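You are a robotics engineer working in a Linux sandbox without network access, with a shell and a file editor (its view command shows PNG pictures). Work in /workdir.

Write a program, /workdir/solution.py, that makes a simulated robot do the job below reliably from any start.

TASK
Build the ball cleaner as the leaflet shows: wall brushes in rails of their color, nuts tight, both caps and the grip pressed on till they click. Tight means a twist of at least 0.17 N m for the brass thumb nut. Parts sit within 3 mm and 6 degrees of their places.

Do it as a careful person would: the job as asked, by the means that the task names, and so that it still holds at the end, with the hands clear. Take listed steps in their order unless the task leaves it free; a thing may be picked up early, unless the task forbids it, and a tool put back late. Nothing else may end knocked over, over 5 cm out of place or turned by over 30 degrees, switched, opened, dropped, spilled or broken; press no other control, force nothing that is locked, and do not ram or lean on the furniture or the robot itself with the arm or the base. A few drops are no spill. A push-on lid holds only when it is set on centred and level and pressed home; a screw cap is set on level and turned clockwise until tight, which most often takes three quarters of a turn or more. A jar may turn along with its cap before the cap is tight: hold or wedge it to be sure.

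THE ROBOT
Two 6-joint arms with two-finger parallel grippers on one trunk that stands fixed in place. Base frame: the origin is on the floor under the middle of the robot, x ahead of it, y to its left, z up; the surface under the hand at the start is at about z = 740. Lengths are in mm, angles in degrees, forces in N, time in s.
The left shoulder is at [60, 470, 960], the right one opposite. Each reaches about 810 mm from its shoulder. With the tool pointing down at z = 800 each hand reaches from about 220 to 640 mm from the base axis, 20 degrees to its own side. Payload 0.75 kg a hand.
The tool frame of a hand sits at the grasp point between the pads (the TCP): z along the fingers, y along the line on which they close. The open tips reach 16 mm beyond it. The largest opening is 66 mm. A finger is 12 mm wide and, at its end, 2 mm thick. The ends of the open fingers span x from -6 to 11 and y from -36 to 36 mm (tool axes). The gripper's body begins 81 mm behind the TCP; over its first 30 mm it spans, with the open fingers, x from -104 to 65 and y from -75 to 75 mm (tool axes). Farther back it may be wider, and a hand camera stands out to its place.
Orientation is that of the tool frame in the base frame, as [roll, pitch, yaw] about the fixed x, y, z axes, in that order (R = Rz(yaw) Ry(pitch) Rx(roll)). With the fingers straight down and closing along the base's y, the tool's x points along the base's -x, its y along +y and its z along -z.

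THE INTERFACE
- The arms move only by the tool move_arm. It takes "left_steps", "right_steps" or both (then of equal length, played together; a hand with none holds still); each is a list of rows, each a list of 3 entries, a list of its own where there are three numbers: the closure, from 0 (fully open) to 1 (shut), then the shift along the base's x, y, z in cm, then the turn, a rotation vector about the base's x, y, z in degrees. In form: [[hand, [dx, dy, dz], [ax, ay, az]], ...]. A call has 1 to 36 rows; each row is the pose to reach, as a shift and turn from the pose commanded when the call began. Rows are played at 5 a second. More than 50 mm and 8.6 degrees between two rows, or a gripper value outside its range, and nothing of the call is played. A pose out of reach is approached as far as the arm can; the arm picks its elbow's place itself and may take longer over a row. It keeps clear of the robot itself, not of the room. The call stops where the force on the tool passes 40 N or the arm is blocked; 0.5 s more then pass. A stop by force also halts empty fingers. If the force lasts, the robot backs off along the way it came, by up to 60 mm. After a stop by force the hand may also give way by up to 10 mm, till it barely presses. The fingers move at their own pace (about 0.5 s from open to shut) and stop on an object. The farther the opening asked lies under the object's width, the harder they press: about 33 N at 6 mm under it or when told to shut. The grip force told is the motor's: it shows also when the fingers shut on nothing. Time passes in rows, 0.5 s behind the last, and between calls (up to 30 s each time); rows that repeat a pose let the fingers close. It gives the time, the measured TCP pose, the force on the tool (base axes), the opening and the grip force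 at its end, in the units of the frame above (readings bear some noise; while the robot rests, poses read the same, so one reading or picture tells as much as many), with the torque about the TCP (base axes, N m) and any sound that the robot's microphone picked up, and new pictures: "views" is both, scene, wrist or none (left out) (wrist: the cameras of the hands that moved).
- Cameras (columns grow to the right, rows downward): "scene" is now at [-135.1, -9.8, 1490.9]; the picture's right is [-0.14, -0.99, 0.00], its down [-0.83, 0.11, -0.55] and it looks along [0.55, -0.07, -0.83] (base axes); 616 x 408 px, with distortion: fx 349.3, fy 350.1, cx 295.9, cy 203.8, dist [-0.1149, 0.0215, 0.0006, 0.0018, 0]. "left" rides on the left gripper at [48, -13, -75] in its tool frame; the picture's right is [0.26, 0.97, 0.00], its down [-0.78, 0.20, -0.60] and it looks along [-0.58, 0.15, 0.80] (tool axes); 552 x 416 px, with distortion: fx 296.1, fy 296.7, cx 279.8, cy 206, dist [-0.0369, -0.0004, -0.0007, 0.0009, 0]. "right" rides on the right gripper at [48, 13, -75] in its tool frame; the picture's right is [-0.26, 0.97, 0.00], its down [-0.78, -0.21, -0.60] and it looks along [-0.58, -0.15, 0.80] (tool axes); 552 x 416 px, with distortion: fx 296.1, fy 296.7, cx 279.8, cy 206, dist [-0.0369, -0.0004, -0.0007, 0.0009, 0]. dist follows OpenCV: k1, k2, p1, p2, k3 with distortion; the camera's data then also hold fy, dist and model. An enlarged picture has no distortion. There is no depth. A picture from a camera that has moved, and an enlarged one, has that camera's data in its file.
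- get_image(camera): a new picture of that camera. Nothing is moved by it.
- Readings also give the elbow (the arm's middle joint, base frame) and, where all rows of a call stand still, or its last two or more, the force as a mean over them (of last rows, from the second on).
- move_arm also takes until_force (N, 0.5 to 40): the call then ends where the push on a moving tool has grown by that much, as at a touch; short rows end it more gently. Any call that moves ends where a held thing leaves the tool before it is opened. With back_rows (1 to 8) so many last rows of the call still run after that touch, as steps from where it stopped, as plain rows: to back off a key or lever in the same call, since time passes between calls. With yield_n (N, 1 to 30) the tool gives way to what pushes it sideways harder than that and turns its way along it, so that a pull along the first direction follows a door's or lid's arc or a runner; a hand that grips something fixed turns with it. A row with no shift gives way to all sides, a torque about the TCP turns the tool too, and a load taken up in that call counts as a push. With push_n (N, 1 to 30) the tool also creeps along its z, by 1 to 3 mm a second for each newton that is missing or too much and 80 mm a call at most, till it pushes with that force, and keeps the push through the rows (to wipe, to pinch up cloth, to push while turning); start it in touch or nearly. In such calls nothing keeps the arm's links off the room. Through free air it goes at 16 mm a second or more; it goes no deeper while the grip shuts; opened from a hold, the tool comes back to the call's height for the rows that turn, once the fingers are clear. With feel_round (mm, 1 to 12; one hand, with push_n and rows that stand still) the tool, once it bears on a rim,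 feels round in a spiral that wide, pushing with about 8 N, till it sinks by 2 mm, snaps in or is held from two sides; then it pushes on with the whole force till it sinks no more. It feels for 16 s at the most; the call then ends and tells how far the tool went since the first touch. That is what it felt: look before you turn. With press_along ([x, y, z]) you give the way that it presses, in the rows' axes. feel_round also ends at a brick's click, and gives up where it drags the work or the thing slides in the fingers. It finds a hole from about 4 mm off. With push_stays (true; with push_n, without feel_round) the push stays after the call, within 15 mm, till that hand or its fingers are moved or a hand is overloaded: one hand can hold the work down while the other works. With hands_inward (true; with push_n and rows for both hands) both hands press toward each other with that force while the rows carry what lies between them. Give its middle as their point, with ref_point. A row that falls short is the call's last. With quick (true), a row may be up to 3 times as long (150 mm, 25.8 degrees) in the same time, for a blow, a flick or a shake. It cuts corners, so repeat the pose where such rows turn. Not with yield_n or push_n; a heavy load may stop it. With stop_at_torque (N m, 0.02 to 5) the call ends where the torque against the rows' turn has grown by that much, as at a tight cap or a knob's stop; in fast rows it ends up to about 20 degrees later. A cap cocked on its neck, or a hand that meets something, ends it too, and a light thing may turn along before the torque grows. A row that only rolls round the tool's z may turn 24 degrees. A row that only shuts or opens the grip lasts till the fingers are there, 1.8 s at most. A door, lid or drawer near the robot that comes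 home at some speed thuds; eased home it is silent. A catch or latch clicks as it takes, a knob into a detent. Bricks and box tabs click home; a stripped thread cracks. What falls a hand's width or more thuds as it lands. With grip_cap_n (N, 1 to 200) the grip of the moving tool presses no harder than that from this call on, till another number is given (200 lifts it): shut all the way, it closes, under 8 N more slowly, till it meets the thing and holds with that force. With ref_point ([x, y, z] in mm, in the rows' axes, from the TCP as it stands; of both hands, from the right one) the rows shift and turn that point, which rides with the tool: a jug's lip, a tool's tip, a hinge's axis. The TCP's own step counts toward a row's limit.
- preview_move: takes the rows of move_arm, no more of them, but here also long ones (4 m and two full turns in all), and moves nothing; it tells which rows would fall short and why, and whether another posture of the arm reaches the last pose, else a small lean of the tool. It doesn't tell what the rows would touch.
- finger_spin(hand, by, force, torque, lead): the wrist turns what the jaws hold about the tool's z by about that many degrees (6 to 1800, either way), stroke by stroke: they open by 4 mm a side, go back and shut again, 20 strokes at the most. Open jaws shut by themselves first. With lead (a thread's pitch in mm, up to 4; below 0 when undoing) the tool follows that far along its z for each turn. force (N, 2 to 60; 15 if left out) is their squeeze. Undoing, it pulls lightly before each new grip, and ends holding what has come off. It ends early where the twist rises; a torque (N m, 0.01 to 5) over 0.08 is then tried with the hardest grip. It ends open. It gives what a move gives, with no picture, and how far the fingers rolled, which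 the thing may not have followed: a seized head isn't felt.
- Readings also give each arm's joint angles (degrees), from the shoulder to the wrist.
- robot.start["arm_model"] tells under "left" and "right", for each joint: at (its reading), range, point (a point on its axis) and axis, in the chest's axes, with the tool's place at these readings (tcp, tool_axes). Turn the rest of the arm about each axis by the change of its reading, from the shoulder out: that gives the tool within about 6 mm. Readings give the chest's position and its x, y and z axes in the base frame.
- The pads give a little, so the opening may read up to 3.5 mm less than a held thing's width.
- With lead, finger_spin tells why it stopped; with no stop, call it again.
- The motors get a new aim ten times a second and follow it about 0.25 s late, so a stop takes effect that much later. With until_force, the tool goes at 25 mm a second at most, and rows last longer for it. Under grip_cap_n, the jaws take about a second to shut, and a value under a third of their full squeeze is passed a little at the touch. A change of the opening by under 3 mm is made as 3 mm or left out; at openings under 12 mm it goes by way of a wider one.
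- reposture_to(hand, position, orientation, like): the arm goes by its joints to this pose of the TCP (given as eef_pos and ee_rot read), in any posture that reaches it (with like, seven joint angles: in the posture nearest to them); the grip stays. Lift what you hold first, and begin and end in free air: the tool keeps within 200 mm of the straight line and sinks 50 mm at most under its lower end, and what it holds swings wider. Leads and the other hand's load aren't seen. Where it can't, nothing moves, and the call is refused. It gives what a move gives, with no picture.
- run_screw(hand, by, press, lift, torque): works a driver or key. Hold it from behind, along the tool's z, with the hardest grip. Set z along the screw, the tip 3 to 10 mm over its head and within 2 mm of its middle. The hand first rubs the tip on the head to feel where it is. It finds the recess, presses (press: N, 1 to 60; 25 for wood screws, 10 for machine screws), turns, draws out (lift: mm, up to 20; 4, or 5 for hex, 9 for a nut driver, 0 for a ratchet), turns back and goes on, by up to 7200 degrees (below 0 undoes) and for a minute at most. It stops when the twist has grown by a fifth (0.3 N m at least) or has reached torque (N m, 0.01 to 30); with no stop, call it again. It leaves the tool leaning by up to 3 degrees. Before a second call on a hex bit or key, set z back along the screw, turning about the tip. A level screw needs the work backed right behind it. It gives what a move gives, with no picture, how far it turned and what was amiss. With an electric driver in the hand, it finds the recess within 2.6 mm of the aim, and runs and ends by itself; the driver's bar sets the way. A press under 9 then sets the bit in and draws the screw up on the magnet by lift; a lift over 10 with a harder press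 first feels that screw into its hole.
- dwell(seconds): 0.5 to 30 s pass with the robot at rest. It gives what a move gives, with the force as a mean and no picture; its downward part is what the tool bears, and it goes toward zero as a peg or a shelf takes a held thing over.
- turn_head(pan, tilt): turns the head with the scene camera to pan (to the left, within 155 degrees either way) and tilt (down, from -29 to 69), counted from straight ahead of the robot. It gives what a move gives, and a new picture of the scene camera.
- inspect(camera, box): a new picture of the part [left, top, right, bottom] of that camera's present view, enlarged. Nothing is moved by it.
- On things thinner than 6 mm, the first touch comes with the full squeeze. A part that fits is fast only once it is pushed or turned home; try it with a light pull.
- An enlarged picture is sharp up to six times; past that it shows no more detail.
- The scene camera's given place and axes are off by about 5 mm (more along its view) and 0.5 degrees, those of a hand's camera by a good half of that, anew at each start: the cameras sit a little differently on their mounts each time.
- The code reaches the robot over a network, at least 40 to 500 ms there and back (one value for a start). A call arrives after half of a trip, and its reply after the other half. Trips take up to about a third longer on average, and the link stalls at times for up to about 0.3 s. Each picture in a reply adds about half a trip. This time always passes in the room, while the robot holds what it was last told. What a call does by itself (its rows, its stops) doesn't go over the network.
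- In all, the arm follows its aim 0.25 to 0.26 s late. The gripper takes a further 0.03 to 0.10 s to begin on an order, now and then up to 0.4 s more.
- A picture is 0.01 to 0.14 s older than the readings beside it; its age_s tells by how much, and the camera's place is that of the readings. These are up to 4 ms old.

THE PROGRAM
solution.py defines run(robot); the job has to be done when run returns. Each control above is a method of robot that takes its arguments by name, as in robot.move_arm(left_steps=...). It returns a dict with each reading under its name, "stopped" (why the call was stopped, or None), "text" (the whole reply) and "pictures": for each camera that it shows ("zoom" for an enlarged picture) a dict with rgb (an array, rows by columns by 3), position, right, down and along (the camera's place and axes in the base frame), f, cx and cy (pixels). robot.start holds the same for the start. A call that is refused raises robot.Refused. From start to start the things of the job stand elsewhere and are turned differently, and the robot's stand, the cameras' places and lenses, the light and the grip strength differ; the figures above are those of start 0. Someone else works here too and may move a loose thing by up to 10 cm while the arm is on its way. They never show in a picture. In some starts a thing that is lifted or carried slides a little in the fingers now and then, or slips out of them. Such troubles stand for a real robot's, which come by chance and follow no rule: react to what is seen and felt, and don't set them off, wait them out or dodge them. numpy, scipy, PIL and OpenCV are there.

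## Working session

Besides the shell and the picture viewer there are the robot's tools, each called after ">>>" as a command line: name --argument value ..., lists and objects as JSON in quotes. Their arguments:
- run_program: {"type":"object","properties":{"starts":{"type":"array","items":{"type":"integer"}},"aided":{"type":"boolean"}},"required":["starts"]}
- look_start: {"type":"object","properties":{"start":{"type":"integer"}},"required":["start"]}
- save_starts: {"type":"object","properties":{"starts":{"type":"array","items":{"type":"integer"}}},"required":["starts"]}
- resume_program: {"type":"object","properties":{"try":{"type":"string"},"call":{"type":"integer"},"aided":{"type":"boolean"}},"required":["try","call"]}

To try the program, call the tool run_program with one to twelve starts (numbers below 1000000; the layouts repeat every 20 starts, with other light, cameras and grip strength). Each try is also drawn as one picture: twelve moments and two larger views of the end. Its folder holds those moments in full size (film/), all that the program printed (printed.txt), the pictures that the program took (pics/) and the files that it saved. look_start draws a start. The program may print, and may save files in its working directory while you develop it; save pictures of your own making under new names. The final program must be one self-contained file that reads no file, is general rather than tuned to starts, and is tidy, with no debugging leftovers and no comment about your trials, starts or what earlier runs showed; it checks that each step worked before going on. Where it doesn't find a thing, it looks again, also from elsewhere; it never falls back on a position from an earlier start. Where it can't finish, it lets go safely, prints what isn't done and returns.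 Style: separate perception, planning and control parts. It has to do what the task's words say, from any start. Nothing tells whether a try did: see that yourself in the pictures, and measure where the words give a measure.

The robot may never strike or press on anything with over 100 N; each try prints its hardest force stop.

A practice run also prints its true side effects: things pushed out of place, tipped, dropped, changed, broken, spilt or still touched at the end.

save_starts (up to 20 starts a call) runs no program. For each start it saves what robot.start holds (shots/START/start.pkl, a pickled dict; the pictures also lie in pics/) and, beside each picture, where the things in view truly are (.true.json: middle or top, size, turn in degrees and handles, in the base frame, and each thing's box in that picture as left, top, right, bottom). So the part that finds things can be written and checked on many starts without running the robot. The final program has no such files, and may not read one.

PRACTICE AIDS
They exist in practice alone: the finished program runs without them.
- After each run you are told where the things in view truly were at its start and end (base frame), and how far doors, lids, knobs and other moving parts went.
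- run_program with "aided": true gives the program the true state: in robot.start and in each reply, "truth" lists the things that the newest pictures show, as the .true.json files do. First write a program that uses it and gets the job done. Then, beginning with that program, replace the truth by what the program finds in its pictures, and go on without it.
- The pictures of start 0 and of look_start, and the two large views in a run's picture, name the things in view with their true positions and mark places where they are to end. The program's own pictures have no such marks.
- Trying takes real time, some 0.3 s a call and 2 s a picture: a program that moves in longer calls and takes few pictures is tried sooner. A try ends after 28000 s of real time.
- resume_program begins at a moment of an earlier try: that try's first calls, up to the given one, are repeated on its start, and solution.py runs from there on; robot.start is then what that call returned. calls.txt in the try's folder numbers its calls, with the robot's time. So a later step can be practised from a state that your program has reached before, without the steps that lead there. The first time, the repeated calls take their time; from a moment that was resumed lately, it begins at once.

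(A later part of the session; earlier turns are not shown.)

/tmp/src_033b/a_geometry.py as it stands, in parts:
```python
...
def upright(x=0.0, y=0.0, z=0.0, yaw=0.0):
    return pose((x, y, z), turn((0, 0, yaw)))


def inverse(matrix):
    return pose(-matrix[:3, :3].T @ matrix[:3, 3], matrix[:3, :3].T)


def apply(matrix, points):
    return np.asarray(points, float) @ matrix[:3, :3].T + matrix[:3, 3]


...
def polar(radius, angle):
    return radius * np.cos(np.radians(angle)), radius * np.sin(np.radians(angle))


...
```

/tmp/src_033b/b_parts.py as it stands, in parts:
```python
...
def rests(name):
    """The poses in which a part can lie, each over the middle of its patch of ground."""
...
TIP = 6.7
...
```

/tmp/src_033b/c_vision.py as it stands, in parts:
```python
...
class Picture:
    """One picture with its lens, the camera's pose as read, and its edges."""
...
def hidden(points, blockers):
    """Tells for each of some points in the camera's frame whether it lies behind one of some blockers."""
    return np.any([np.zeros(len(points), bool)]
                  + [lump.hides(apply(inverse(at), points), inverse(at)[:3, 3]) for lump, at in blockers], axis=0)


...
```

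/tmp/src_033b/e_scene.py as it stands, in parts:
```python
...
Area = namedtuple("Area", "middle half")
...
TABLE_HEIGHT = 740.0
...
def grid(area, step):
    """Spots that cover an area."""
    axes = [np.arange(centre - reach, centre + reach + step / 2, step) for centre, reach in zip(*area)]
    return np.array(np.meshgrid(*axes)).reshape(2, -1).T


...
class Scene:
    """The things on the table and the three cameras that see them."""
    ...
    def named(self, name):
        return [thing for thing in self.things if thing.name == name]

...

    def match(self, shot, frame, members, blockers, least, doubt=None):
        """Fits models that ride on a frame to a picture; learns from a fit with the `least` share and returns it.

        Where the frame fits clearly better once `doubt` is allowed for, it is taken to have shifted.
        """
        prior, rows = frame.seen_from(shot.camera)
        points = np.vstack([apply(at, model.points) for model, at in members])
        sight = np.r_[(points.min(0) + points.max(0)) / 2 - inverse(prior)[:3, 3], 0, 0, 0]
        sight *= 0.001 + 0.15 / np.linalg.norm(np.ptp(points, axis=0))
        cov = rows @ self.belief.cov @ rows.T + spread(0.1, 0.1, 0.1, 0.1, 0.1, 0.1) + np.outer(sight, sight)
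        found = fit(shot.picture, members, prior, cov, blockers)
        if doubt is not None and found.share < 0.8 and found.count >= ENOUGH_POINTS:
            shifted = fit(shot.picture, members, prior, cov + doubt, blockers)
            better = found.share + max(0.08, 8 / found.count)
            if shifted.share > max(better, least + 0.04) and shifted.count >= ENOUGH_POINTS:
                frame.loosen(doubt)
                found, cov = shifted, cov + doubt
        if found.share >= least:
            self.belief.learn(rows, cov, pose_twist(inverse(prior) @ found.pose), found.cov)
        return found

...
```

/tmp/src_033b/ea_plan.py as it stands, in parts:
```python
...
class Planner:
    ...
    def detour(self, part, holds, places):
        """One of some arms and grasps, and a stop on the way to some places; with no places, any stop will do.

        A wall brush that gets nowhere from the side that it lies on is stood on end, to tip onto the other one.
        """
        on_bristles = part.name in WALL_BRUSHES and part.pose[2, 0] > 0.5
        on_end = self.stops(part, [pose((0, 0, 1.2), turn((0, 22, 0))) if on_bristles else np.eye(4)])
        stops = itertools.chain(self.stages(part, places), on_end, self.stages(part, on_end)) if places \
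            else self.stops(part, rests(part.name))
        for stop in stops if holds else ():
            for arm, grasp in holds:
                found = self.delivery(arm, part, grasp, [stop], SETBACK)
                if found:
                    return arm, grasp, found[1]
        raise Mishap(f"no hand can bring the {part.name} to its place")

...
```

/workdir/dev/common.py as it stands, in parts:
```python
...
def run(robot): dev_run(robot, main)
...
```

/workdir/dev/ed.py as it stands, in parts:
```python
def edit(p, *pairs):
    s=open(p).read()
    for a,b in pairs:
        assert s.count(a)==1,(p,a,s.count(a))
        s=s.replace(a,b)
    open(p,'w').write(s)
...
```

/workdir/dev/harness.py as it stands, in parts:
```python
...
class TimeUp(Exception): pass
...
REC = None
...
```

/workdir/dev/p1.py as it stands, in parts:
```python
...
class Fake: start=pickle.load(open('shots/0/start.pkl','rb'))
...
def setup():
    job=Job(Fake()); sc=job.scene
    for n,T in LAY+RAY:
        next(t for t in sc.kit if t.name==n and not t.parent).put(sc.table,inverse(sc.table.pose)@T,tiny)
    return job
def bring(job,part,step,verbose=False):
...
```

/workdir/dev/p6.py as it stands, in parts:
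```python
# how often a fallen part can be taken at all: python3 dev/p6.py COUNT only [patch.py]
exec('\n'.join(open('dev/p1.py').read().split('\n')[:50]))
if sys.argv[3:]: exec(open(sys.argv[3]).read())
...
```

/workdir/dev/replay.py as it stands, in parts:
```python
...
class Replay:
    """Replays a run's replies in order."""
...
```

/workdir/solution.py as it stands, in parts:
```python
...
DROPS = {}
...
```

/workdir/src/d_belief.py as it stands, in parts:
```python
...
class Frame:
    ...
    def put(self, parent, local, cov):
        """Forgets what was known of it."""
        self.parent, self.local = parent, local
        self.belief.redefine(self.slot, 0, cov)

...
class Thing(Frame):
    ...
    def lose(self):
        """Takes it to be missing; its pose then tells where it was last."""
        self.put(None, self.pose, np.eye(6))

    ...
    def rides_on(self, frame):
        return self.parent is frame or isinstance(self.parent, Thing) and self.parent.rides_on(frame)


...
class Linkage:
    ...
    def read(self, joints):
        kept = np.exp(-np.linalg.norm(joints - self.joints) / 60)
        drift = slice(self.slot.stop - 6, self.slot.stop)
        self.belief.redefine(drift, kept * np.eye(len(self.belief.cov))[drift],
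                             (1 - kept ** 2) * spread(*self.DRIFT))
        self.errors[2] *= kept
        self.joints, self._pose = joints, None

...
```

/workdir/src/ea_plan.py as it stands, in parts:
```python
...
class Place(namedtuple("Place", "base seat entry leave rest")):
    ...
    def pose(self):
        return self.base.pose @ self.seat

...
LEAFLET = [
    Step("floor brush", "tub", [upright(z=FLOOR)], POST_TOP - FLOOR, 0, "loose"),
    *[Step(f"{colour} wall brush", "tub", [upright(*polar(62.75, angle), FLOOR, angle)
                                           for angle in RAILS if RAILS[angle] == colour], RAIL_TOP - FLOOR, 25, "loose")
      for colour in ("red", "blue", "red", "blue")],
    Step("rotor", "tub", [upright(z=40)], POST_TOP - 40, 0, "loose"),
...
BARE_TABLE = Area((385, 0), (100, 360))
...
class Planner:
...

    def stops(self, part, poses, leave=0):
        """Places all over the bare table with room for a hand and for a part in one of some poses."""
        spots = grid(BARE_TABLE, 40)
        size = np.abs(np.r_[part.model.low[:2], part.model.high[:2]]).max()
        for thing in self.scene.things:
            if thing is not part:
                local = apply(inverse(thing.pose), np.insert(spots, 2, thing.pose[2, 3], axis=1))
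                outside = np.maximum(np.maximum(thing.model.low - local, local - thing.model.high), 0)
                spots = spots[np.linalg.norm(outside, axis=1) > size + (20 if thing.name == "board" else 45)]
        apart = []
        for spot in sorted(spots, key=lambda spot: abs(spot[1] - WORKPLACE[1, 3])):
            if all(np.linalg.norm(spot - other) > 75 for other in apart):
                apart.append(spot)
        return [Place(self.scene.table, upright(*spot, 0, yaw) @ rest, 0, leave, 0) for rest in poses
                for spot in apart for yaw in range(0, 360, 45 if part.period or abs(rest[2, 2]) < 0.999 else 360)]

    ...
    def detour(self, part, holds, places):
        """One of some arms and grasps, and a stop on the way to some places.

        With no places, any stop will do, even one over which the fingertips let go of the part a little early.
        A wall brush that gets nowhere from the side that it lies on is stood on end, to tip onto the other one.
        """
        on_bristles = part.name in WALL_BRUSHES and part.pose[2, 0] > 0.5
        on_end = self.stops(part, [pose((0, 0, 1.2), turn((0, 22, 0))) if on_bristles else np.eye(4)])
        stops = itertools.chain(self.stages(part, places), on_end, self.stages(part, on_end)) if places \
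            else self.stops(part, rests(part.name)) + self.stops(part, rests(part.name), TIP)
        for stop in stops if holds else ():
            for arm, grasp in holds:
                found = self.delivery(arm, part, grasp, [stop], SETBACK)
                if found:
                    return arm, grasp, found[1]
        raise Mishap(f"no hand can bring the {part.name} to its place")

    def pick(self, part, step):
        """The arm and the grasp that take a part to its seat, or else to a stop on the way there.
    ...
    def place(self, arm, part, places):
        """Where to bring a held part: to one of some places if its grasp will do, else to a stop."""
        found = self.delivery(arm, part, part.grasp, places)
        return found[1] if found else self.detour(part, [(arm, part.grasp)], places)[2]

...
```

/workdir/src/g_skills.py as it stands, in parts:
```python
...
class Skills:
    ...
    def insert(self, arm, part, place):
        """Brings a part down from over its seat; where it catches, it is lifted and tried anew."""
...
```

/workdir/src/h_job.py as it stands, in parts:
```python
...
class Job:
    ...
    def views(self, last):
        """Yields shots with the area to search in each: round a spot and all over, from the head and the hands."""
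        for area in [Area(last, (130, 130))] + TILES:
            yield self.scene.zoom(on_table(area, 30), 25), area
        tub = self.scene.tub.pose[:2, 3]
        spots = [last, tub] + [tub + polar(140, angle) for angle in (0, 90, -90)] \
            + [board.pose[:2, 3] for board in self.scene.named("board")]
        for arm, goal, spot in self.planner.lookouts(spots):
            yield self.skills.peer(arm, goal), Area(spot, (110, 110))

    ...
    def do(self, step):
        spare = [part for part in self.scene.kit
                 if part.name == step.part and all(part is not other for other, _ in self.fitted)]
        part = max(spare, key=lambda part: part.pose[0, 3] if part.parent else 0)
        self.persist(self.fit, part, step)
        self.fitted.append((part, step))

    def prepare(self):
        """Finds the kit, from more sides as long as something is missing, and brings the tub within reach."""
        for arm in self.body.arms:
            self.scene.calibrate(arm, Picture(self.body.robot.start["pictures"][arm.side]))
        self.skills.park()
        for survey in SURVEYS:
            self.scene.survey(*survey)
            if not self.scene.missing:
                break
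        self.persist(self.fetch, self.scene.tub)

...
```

View /workdir/runs/037_start14/film.png

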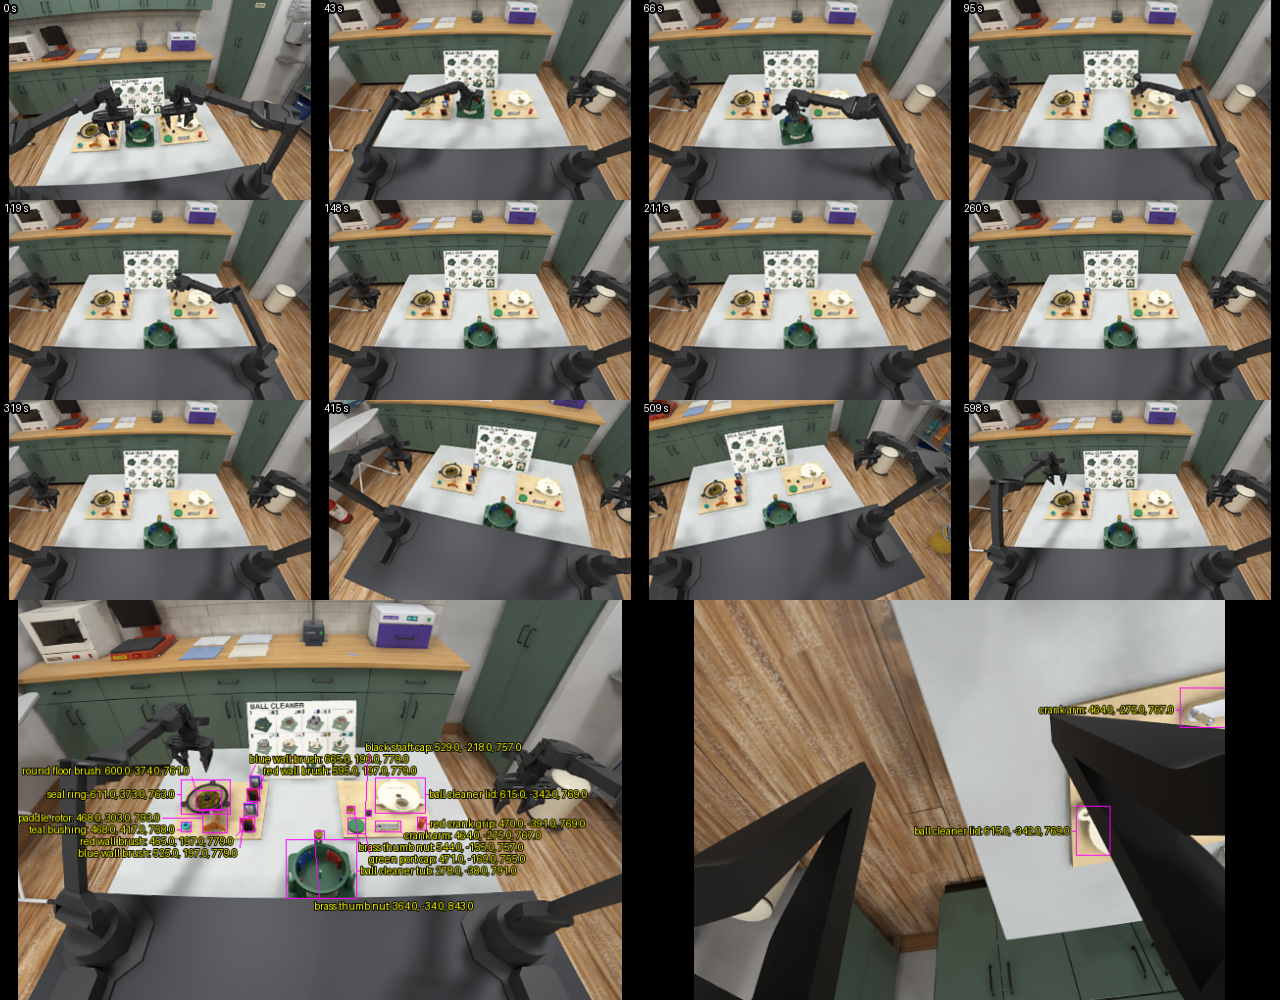

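```bash
cd /workdir && grep -E "^\[(1[4-9][0-9]|2[0-3][0-9]) " runs/037_start14/say.txt | grep -E "SIGHT|HUNT|SET DOWN" | cut -c1-230; cd runs/037_start14; python3 ../../dev/mont.py /tmp/m.png 3 0.5 o_187_right.jpg o_191_right.jpg o_221_right.jpg o_225_right.jpg o_228_left.jpg o_230_right.jpg; ls pics | grep -E "(right|left).png" | tail -18 | tr '\n' ' '; cd ../..; grep -n "def sweep" -A48 src/c_vision.py; grep -n "def colour_fit" -A32 src/c_vision.py
```

```text
[142 259.5]   SIGHT nut 1.34 [ 606. -160.  745.] y0 t0 | 1.33 [ 604. -160.  746.] y-0 t0 | 1.32 [ 603. -159.  747.] y0 t0 | 1.32 [ 603. -159.  747.] y-0 t0
[142 259.5]   HUNT nut [ 529. -111.] True [ 606.1 -159.9  744.3] tilt 2 3s
[153 278.9]   SET DOWN nut [445. -40. 738.] tilt 0
[169 301.4]   SIGHT nut 0.00 [449. -45. 739.] y-130 t51 | -0.08 [450. -46. 737.] y98 t90 | -0.12 [448. -39. 738.] y0 t0 | -0.12 [448. -39. 738.] y0 t0
[169 301.4]   HUNT nut [446. -40.] False [446.1 -39.6 738. ] tilt 0 9s
[172 301.4]   SIGHT nut 0.20 [384. -32. 818.] y164 t51 | 0.19 [383. -38. 818.] y-170 t51 | 0.14 [445. -40. 739.] y172 t51 | -0.22 [444. -36. 737.] y-5 t90
[172 301.4]   HUNT nut [292   0] False [446.1 -39.6 738. ] tilt 0 13s
[173 301.4]   SIGHT nut 
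[173 301.4]   HUNT nut [292 390] False [446.1 -39.6 738. ] tilt 0 1s
[175 301.4]   SIGHT nut -0.64 [ 356. -595.  738.] y-0 t0 | -1.45 [ 367. -592.  739.] y-86 t51 | -1.47 [ 380. -592.  740.] y-89 t51 | -1.49 [ 357. -608.  738.] y-87 t51
[175 301.4]   HUNT nut [ 292 -390] False [446.1 -39.6 738. ] tilt 0 3s
[177 301.4]   SIGHT nut 0.19 [445. -40. 740.] y-174 t51 | -0.11 [448. -39. 738.] y0 t0 | -0.32 [445. -39. 736.] y-74 t90 | -0.37 [444. -44. 737.] y-70 t90
[177 301.4]   HUNT nut [578   0] False [446.1 -39.6 738. ] tilt 0 10s
[181 301.4]   SIGHT nut 0.91 [621. 343. 760.] y-54 t51 | 0.87 [564. 372. 759.] y113 t90 | 0.82 [627. 362. 756.] y0 t0 | 0.82 [624. 349. 761.] y-15 t51
[181 301.4]   HUNT nut [578 390] False [446.1 -39.6 738. ] tilt 0 7s
[185 301.4]   SIGHT nut -1.46 [ 643. -595.  737.] y-87 t51 | -1.55 [ 548. -619.  739.] y-87 t51 | -1.60 [ 649. -605.  739.] y-45 t51 | -1.62 [ 589. -613.  739.] y5 t51
[185 301.4]   HUNT nut [ 578 -390] False [446.1 -39.6 738. ] tilt 0 3s
[187 355.2]   SIGHT nut 0.10 [ 549. -156.  748.] y-174 t90 | -1.58 [ 532. -151.  747.] y-13 t51
[187 355.2]   HUNT nut [446. -40.] False [446.1 -39.6 738. ] tilt 0 4s
[189 361.9]   SIGHT nut -0.24 [375. -43. 816.] y107 t90 | -0.51 [366. -23. 815.] y100 t90 | -1.42 [370. -32. 821.] y113 t90 | -2.00 [369. -29. 817.] y106 t51
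[189 361.9]   HUNT nut [281. -36.] False [446.1 -39.6 738. ] tilt 0 3s
[191 367.0]   SIGHT nut 0.01 [ 544. -156.  749.] y-31 t90 | -0.03 [ 544. -156.  749.] y-0 t90 | -0.22 [448. -41. 738.] y-0 t0 | -0.33 [455. -37. 733.] y0 t0
[191 367.0]   HUNT nut [421. -36.] False [446.1 -39.6 738. ] tilt 0 1s
[193 372.7]   SIGHT nut 
[193 372.7]   HUNT nut [281. 104.] False [446.1 -39.6 738. ] tilt 0 0s
[195 377.5]   SIGHT nut -0.43 [322. -96. 820.] y-38 t90
[195 377.5]   HUNT nut [ 281. -176.] False [446.1 -39.6 738. ] tilt 0 0s
[197 382.0]   SIGHT nut 0.88 [613. 398. 758.] y18 t51 | -0.14 [619. 398. 759.] y-95 t90 | -0.17 [614. 395. 760.] y70 t51 | -0.18 [608. 396. 762.] y-117 t51
[197 382.0]   HUNT nut [573. 313.] False [446.1 -39.6 738. ] tilt 0 2s
[199 387.4]   SIGHT nut -0.30 [ 545. -162.  745.] y57 t51 | -0.43 [ 545. -165.  744.] y-108 t90 | -0.52 [ 544. -169.  747.] y72 t90
[199 387.4]   HUNT nut [ 571. -282.] False [446.1 -39.6 738. ] tilt 0 1s
[205 392.8]   SIGHT nut 
[205 392.8]   HUNT nut [446. -40.] False [446.1 -39.6 738. ] tilt 0 5s
[208 392.8]   SIGHT nut -0.27 [383. -37. 819.] y84 t51 | -0.28 [380. -38. 818.] y-27 t90 | -0.29 [380. -39. 820.] y0 t0 | -0.35 [380. -35. 820.] y137 t51
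[208 392.8]   HUNT nut [292   0] False [446.1 -39.6 738. ] tilt 0 14s
[209 392.8]   SIGHT nut 
[209 392.8]   HUNT nut [292 390] False [446.1 -39.6 738. ] tilt 0 1s
[211 392.8]   SIGHT nut -1.45 [ 349. -597.  739.] y-91 t51 | -1.49 [ 329. -598.  738.] y-87 t51 | -1.52 [ 327. -597.  739.] y-90 t51 | -1.71 [ 345. -601.  739.] y-33 t51
[211 392.8]   HUNT nut [ 292 -390] False [446.1 -39.6 738. ] tilt 0 2s
[212 392.8]   SIGHT nut 
[212 392.8]   HUNT nut [578   0] False [446.1 -39.6 738. ] tilt 0 6s
[216 392.8]   SIGHT nut 0.90 [562. 368. 761.] y112 t90 | 0.82 [606. 334. 764.] y173 t51 | 0.80 [616. 345. 762.] y12 t51 | 0.80 [610. 338. 761.] y-105 t51
[216 392.8]   HUNT nut [578 390] False [446.1 -39.6 738. ] tilt 0 8s
[219 392.8]   SIGHT nut -0.60 [ 647. -599.  741.] y175 t90 | -1.57 [ 718. -600.  737.] y-85 t51 | -1.59 [ 722. -602.  735.] y-88 t51 | -1.60 [ 651. -597.  740.] y-89 t51
[219 392.8]   HUNT nut [ 578 -390] False [446.1 -39.6 738. ] tilt 0 3s
[221 440.2]   SIGHT nut 0.16 [ 547. -159.  749.] y95 t51 | 0.00 [ 545. -157.  748.] y-49 t90 | -1.55 [ 544. -151.  747.] y57 t51
[221 440.2]   HUNT nut [446. -40.] False [446.1 -39.6 738. ] tilt 0 5s
[223 447.4]   SIGHT nut -0.52 [366. -26. 816.] y100 t90 | -1.22 [375. -45. 816.] y107 t90 | -2.00 [368. -30. 818.] y93 t51 | -2.00 [368. -33. 818.] y119 t51
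[223 447.4]   HUNT nut [280. -40.] False [446.1 -39.6 738. ] tilt 0 3s
[225 452.6]   SIGHT nut 0.04 [ 544. -158.  749.] y-18 t90 | 0.03 [ 543. -158.  749.] y-18 t90 | -0.05 [ 543. -158.  751.] y-44 t90 | -0.13 [ 550. -155.  749.] y86 t90
[225 452.6]   HUNT nut [420. -40.] False [446.1 -39.6 738. ] tilt 0 1s
[228 462.9]   SIGHT nut 
[228 462.9]   HUNT nut [280. 100.] False [446.1 -39.6 738. ] tilt 0 0s
[230 467.8]   SIGHT nut -1.29 [330. -86. 801.] y-45 t90 | -1.45 [322. -97. 820.] y-38 t90
[230 467.8]   HUNT nut [ 280. -180.] False [446.1 -39.6 738. ] tilt 0 1s
[232 472.4]   SIGHT nut -0.14 [628. 387. 761.] y43 t51 | -0.14 [608. 400. 760.] y-106 t90 | -0.14 [631. 379. 762.] y27 t51 | -0.17 [623. 348. 764.] y-56 t51
[232 472.4]   HUNT nut [571. 310.] False [446.1 -39.6 738. ] tilt 0 2s
[234 478.0]   SIGHT nut 
[234 478.0]   HUNT nut [ 572. -285.] False [446.1 -39.6 738. ] tilt 0 0s
174_right.png 179_right.png 217_right.png 219_right.png 221_right.png 223_left.png 226_right.png 228_left.png 230_right.png 254_right.png 256_right.png 258_right.png 261_left.png 264_right.png 266_left.png 268_right.png 290_left.png 292_left.png 146:def sweep(picture, white, model, rest, turns, spots, step):
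147-    """Tries a resting model at many spots and turns of its ground, all in the camera's frame.
148-
149-    Returns the likely poses of the ground, the best first.
150-    """
151-    middle, tried = spots.mean(0), []
152-    slack = 1.5 + step * picture.focal[0] / middle[2]
153-    for rotation in turns:
154-        ground = pose(middle, rotation)
155-        points, colours = model.surface(inverse(ground @ rest)[:3, 3], 40)
156-        points = apply(rest, points) @ rotation.T
157-        rough = picture.colour_share(spots[:, None] + points[:8], colours[:8], white)
158-        likely = spots[np.argsort(-rough)[:max(60, len(spots) // 12)]]
159-        outline = Outline(picture, [(model, rest)], ground, limit=90)
160-        if len(outline):
161-            pixels = picture.indices(likely[:, None] + outline.points @ rotation.T)
162-            gaps = picture.gaps[(sector(outline.view(ground)[1]), *pixels)]
163-            scores = picture.colour_share(likely[:, None] + points, colours, white) \
164-                + np.maximum(1 - gaps / slack, 0).mean(1)
165-            tried += [(scores[i], pose(likely[i], rotation)) for i in np.argsort(-scores)[:30]]
166-    return [ground for score, ground in sorted(tried, key=lambda entry: -entry[0]) if score > 0.6]
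167-
168-
169-def hidden(points, blockers):
170-    """Tells for each of some points in the camera's frame whether it lies behind one of some blockers."""
171-    return np.any([np.zeros(len(points), bool)]
172-                  + [lump.hides(apply(inverse(at), points), inverse(at)[:3, 3]) for lump, at in blockers], axis=0)
173-
174-
175-def colour_fit(picture, white, model, placed, blockers):
176-    """How well a model's colours show on it, and how well just beside it, where they should not."""
177-    eye = inverse(placed)[:3, 3]
178-    points, colours = model.surface(eye, 240)
179-    seen = np.flatnonzero(~hidden(apply(placed, points), blockers))
180-    if len(seen) < 40:
181-        return 0, 0
182-    points, colours = points[seen], [colours[i] for i in seen]
183-    steps = np.cross(points - eye, np.random.default_rng(0).standard_normal(points.shape))
184-    beside = points + max(6, model.size / 25) * steps / np.linalg.norm(steps, axis=1, keepdims=True)
185-    free = np.flatnonzero(~model.trace(np.tile(eye, (len(points), 1)), 2 * beside - eye).any(1))
186-    return (picture.colour_share(apply(placed, points), colours, white),
187-            picture.colour_share(apply(placed, beside[free]), [colours[i] for i in free], white) if len(free) else 0)
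188-
189-
190-def search(outline, placed, cov, keep=4):
191-    """Draws poses from the prior and returns the few whose edges lie nearest to the picture's."""
192-    picture, random = outline.picture, np.random.default_rng(0)
193-    pixels, normals, motion = (part[thinned(len(outline), 200)] for part in outline.view(placed))
194-    root = np.linalg.cholesky(cov)
175:def colour_fit(picture, white, model, placed, blockers):
176-    """How well a model's colours show on it, and how well just beside it, where they should not."""
177-    eye = inverse(placed)[:3, 3]
178-    points, colours = model.surface(eye, 240)
179-    seen = np.flatnonzero(~hidden(apply(placed, points), blockers))
180-    if len(seen) < 40:
181-        return 0, 0
182-    points, colours = points[seen], [colours[i] for i in seen]
183-    steps = np.cross(points - eye, np.random.default_rng(0).standard_normal(points.shape))
184-    beside = points + max(6, model.size / 25) * steps / np.linalg.norm(steps, axis=1, keepdims=True)
185-    free = np.flatnonzero(~model.trace(np.tile(eye, (len(points), 1)), 2 * beside - eye).any(1))
186-    return (picture.colour_share(apply(placed, points), colours, white),
187-            picture.colour_share(apply(placed, beside[free]), [colours[i] for i in free], white) if len(free) else 0)
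188-
189-
190-def search(outline, placed, cov, keep=4):
191-    """Draws poses from the prior and returns the few whose edges lie nearest to the picture's."""
192-    picture, random = outline.picture, np.random.default_rng(0)
193-    pixels, normals, motion = (part[thinned(len(outline), 200)] for part in outline.view(placed))
194-    root = np.linalg.cholesky(cov)
195-    motion = (motion @ root).astype(np.float32)
196-    scatter = np.sqrt(np.square(motion).sum((1, 2)).mean())
197-    direction = sector(normals)
198-
199-    def cost(draws, slack):
200-        spots = pixels[:, :, None] + motion @ draws.T.astype(np.float32) + 0.5
201-        xs, ys = (np.clip(spots[:, k].astype(int), 0, picture.size[k] - 1) for k in (0, 1))
202-        gaps = np.minimum(picture.gaps[direction[:, None], ys, xs] / slack, 1)
203-        return gaps.mean(0) + 0.004 * np.square(draws).sum(1)
204-
205-    def distinct(draws, costs, count, apart):
206-        order = np.argsort(costs)[:400]
207-        draws, shifts = draws[order], motion[::10] @ draws[order].T
```

View /tmp/m.png

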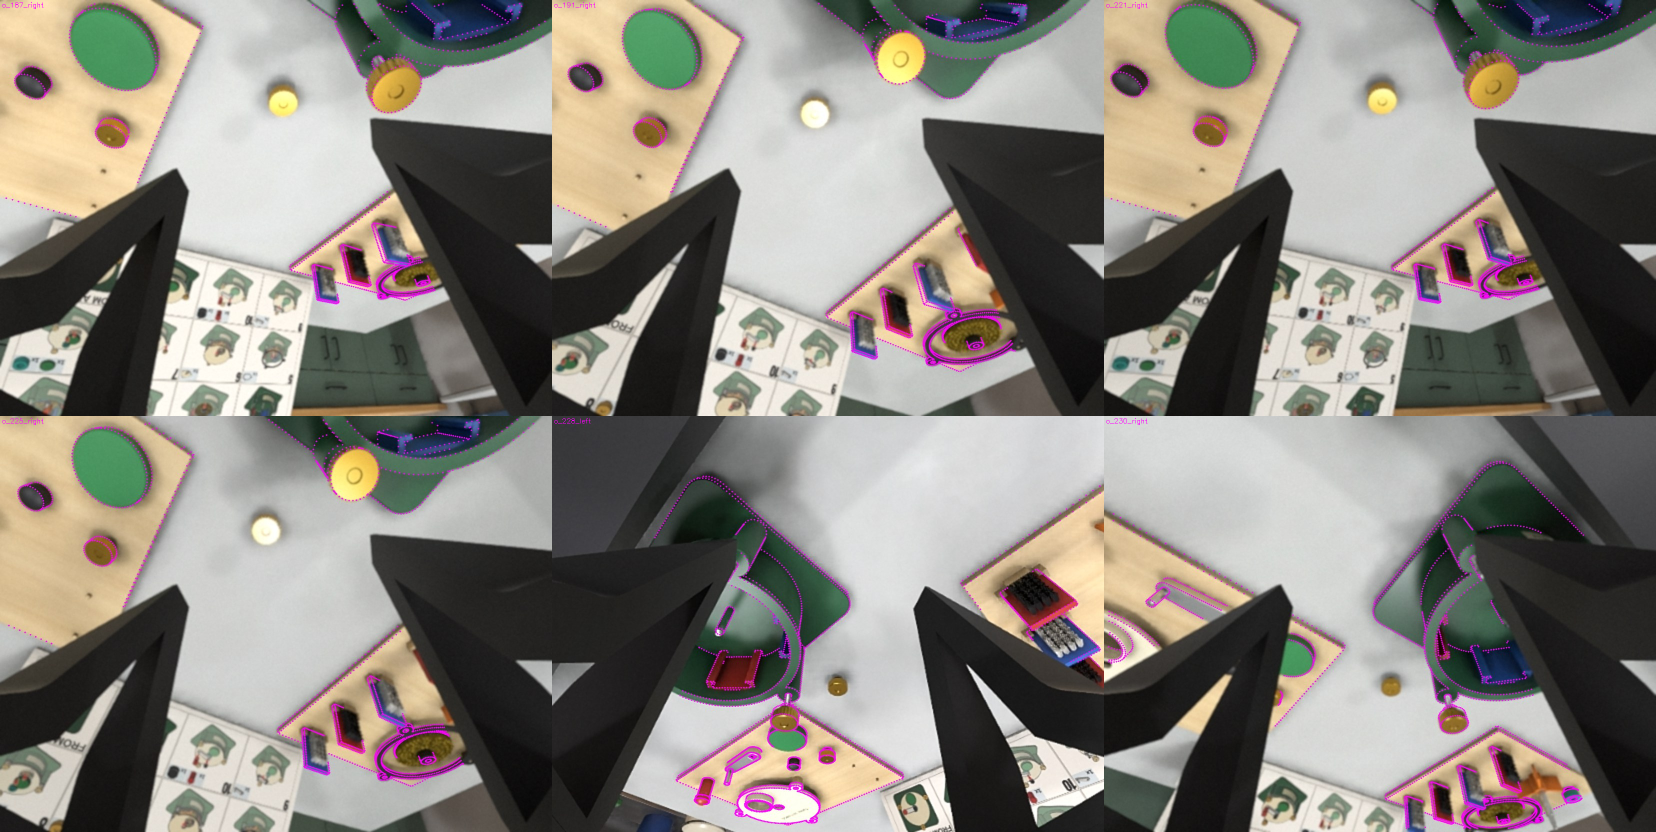

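```bash
cd /workdir && cat dev/replay.py | head -50; python3 - <<'E'
exec(open('dev/ed.py').read())
edit('src/h_job.py',('Area(spot, (110, 110))','Area(spot, (180, 180))'))
edit('src/e_scene.py',
('''    def match(self, shot, frame, members, blockers, least, doubt=None):
''','''    def in_sight(self, spots):
        """Tells for each of some spots on the table whether the head sees it past the tub and what rides on that."""
        to_head = inverse(self.head.pose)
        stack = [(thing.model, to_head @ thing.pose) for thing in self.things if thing.root is self.tub]
        return ~hidden(apply(to_head, np.insert(spots, 2, TABLE_HEIGHT, axis=1)), stack)

    def match(self, shot, frame, members, blockers, least, doubt=None):
'''))
edit('src/ea_plan.py',
('''    def stops(self, part, poses, leave=0):
        """Places all over the bare table with room for a hand and for a part in one of some poses."""
        spots = grid(BARE_TABLE, 40)
''','''    def stops(self, part, poses, makeshift=False):
        """Places in sight all over the bare table with room for a hand and for a part in one of some poses.

        At `makeshift` ones there is less room, and the part is let go as soon as the fingertips near the table.
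        """
        spots = grid(BARE_TABLE, 40)
        spots, room = spots[self.scene.in_sight(spots - (12, 0))], 0.3 if makeshift else 1
'''),
('> size + (20 if thing.name == "board" else 45)]','> size + room * (20 if thing.name == "board" else 45)]'),
('''@ rest, 0, leave, 0) for rest in poses''','''@ rest, 0, TIP * makeshift, 0) for rest in poses'''),
('''        """One of some arms and grasps, and a stop on the way to some places.

        With no places, any stop will do, even one over which the fingertips let go of the part a little early.
''','''        """One of some arms and grasps, and a stop on the way to some places; with no places, any stop will do.

'''),
('self.stops(part, rests(part.name), TIP)','self.stops(part, rests(part.name), makeshift=True)'))
E
cat > dev/p8.py <<'E'
# can each part, as usually held, be set down anywhere, for shifted boards and tub places?
exec('\n'.join(open('dev/p1.py').read().split('\n')[:50]))
for dx,tx,ty in ((0,290,-36),(-17,292,-35),(-22,280,-30),(-22,305,-45)):
    job=setup(); sc=job.scene; P=job.planner; tub=sc.tub; sc.neck.put(None,Picture(Fake.start['pictures']['scene']).read,tiny)
    for t in sc.things: t.put(sc.table,pose((dx,0,0))@t.local,tiny)
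    tub.put(sc.table,upright(tx,ty,0,5),tiny); out=[]
    for step in LEAFLET:
        part=max([p for p in sc.named(step.part) if not p.rides_on(tub)],key=lambda p:p.pose[0,3])
        arm,g=P.pick(part,step); part.grasp=g; home=part.local
        part.put(None,part.pose,tiny)
        try: pl=P.place(arm,part,[]); out.append(f'{part.name.split()[-1]}:{pl.pose[0,3]:.0f},{pl.pose[1,3]:.0f}'+('m' if pl.leave else ''))
        except Mishap: out.append(part.name.upper()+':NONE')
        part.put(sc.table,home,tiny); bring(job,part,step)
    print(dx,tx,ty,' '.join(out))
E
python3 dev/p8.py
```

```text
exec(open('dev/off.py').read())
class Replay:
    """Replays a run's replies in order."""
    class Refused(Exception): pass
    def __init__(s, run):
        s.run = run; D = pickle.load(open(f'{run}/log.pkl', 'rb')); s.log = D['log']; s.i = 0
        s.files = sorted(f for f in glob.glob(f'{run}/pics/*.png') if not os.path.basename(f).startswith('000'))
        k = 0
        for e in s.log:
            for c, p in (e['reply'].get('pictures') or {}).items():
                p['file'] = s.files[k]; k += 1
        s.start = dict(D['start']); s.start['pictures'] = {}
        for c in ('scene', 'left', 'right'):
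            j = json.load(open(f'{run}/pics/000_{c}.json')); j['rgb'] = cv2.imread(f'{run}/pics/000_{c}.png')[:, :, ::-1].copy(); s.start['pictures'][c] = j
    def reply(s, i):
        r = s.log[i]['reply']
        for p in (r.get('pictures') or {}).values(): p['rgb'] = cv2.imread(p['file'])[:, :, ::-1].copy()
        return r
    def __getattr__(s, name):
        def f(**kw):
            assert s.log[s.i]['name'] == name, (s.i, name, s.log[s.i]['name']); s.i += 1
            return s.reply(s.i - 1)
        return f
0 290 -36 brush:285,160 RED WALL BRUSH:NONE BLUE WALL BRUSH:NONE RED WALL BRUSH:NONE BLUE WALL BRUSH:NONE rotor:295,160 ring:275,200m lid:278,-287 nut:485,-40 nut:485,-40 nut:285,-200 cap:365,-200 bushing:445,40 crank:285,-250 grip:285,-200 cap:365,-200
-17 292 -35 brush:285,160 RED WALL BRUSH:NONE BLUE WALL BRUSH:NONE RED WALL BRUSH:NONE BLUE WALL BRUSH:NONE rotor:295,160 ring:275,200m lid:278,-287 nut:485,-40 nut:485,-80 nut:485,-80 cap:285,-240 bushing:445,80 crank:285,-250 grip:485,-80 cap:485,-80
-22 280 -30 brush:285,160 RED WALL BRUSH:NONE BLUE WALL BRUSH:NONE RED WALL BRUSH:NONE BLUE WALL BRUSH:NONE rotor:295,160 ring:275,200m lid:278,-287 nut:445,-40 nut:445,-40 nut:445,-40 cap:325,-200 bushing:445,40 crank:285,-250 grip:445,-40 cap:445,-40
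-22 305 -45 brush:285,160 RED WALL BRUSH:NONE BLUE WALL BRUSH:NONE RED WALL BRUSH:NONE BLUE WALL BRUSH:NONE rotor:295,160 ring:275,200m lid:278,-327 nut:485,0 nut:485,0 nut:485,-80 cap:285,-240 bushing:485,80 crank:285,-250 grip:485,-80 cap:485,-80
```

```bash
cd /workdir && python3 - <<'E'
exec(open('dev/ed.py').read())
edit('src/e_scene.py',
('''        """Tells for each of some spots on the table whether the head sees it past the tub and what rides on that."""
''','''        """Tells for each of some spots on the table whether the head sees round it, past the tub and what is on that."""
'''),
('''        return ~hidden(apply(to_head, np.insert(spots, 2, TABLE_HEIGHT, axis=1)), stack)
''','''        return ~np.any([hidden(apply(to_head, np.insert(spots + polar(14, angle), 2, TABLE_HEIGHT, axis=1)), stack)
                        for angle in (130, 180, 230)], axis=0)
'''))
edit('src/ea_plan.py',
('self.scene.in_sight(spots - (12, 0))','self.scene.in_sight(spots)'),
('''self.stops(part, rests(part.name)) + self.stops(part, rests(part.name), makeshift=True)''','''self.stops(part, rests(part.name)) + on_end + self.stops(part, rests(part.name), makeshift=True)'''))
E
awk 'length>120' src/*.py; python3 dev/p8.py
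cat > dev/r1.py <<'E'
exec(open('dev/replay.py').read())
R=Replay('/workdir/runs/037_start14')
Scene.in_sight=lambda s,spots: np.ones(len(spots),bool)
os.makedirs('/tmp/rp',exist_ok=True)
for f in ['dev/harness.py','dev/common.py','dev/y5.py']: exec(compile(open(f).read(),f,'exec'))
os.chdir('/tmp/rp')
_h=Scene.hunt
def h(self,thing,shot,area,hints):
    r=_h(self,thing,shot,area,hints)
    if REC.n>=186: print([l for l in _out if 'SIGHT' in l][-1][:200]); print([l for l in _out if 'HUNT' in l][-1][:200],flush=True); r=False; thing.lose()
    if REC.n>=199: raise TimeUp()
    return r
Scene.hunt=h
run(R)
E
time python3 dev/r1.py 2>&1 | tail -30
```

```text
        """Tells for each of some spots on the table whether the head sees round it, past the tub and what is on that."""
0 290 -36 brush:285,160 brush:485,40 brush:485,-40 brush:485,40 brush:485,40 rotor:295,160 ring:275,200m lid:278,-287 nut:485,-40 nut:485,0 nut:485,-80 cap:365,-200 bushing:445,80 crank:285,-250 grip:485,-80 cap:485,-80
-17 292 -35 brush:285,160 brush:485,40 brush:485,-40 brush:485,40 brush:485,40 rotor:295,160 ring:275,200m lid:278,-287 nut:485,-40 nut:485,-80 nut:485,-80 cap:285,-240 bushing:445,80 crank:285,-250 grip:485,-80 cap:485,-80
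-22 280 -30 brush:285,160 brush:445,40 brush:485,-40 brush:445,40 brush:445,40 rotor:295,160 ring:275,200m lid:278,-287 nut:485,-40 nut:485,-40 nut:285,-200 cap:325,-200 bushing:445,40 crank:285,-250 grip:285,-200 cap:285,-200
-22 305 -45 brush:285,160 brush:485,80 brush:485,0 brush:485,0 brush:485,80 rotor:295,160 ring:275,200m lid:278,-327 nut:485,0 nut:485,0 nut:485,-80 cap:285,-240 bushing:485,80 crank:285,-250 grip:485,-80 cap:485,-80
Trouble: the nut was let go.
ROUGH nut [ 642. -169.  766.] tilt 180 w 25
  held 24.0
Trouble: the nut had to be set down.
OK nut 156
Trouble: the nut was let go.
ROUGH nut [ 604. -159.  746.] tilt 2 w 25
  held 24.0
Trouble: the nut had to be set down.
[187 355.2]   SIGHT nut 0.17 [ 552. -157.  744.] y102 t51 | -0.36 [ 549. -152.  745.] y50 t51
[187 355.2]   HUNT nut [446. -40.] False [446.1 -39.6 738. ] tilt 0 4s
[189 361.9]   SIGHT nut 
[189 361.9]   HUNT nut [281. -36.] False [446.1 -39.6 738. ] tilt 0 4s
[191 367.0]   SIGHT nut 0.36 [ 548. -158.  747.] y-0 t0 | 0.27 [ 549. -159.  746.] y92 t51 | 0.25 [ 550. -157.  745.] y-143 t51 | 0.21 [ 550. -158.  748.] y-129 t51
[191 367.0]   HUNT nut [421. -36.] False [446.1 -39.6 738. ] tilt 0 3s
[193 372.7]   SIGHT nut 1.32 [445. -39. 741.] y135 t51 | 1.32 [446. -38. 741.] y127 t51 | 1.30 [445. -40. 741.] y148 t51 | 1.30 [445. -39. 741.] y145 t51
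[193 372.7]   HUNT nut [281. 104.] True [446.7 -39.9 739. ] tilt 0 1s
[195 377.5]   SIGHT nut 1.29 [447. -43. 739.] y-146 t51 | 1.28 [447. -41. 739.] y-153 t51 | 1.27 [447. -43. 739.] y0 t0 | 1.27 [447. -43. 739.] y0 t0
[195 377.5]   HUNT nut [ 281. -176.] True [447.2 -42.9 739.2] tilt 0 2s
[197 382.0]   SIGHT nut -0.14 [618. 396. 760.] y-123 t51 | -0.15 [617. 394. 760.] y179 t51 | -0.16 [629. 350. 757.] y-73 t90 | -0.16 [618. 396. 759.] y24 t51
[197 382.0]   HUNT nut [573. 313.] False [447.2 -42.9 739.2] tilt 0 2s
[199 387.4]   SIGHT nut -0.36 [ 548. -159.  750.] y146 t51 | -0.46 [ 548. -161.  750.] y-73 t90
[199 387.4]   HUNT nut [ 571. -282.] False [447.2 -42.9 739.2] tilt 0 1s
real	2m11.563s
user	2m19.239s
sys	0m0.474s
```

```bash
cd /workdir && sed -i 's/"""Tells for each of some spots on the table whether the head sees round it, past the tub and what is on that."""/"""Tells for each of some spots on the table whether the head sees it past the tub and its parts."""/' src/e_scene.py && awk 'length>120' src/*.py; python3 dev/mock.py | tail -3; ./build.sh && python3 -m pyflakes solution.py 2>/dev/null; wc -l solution.py; mkdir -p /tmp/src_038 && cp src/*.py /tmp/src_038/ && cp solution.py /tmp/solution_038.py; grep -c "harness\|DROPS" solution.py
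```

```text
The ball cleaner is built.
robot time 826 cpu 8
2518 solution.py
0
```

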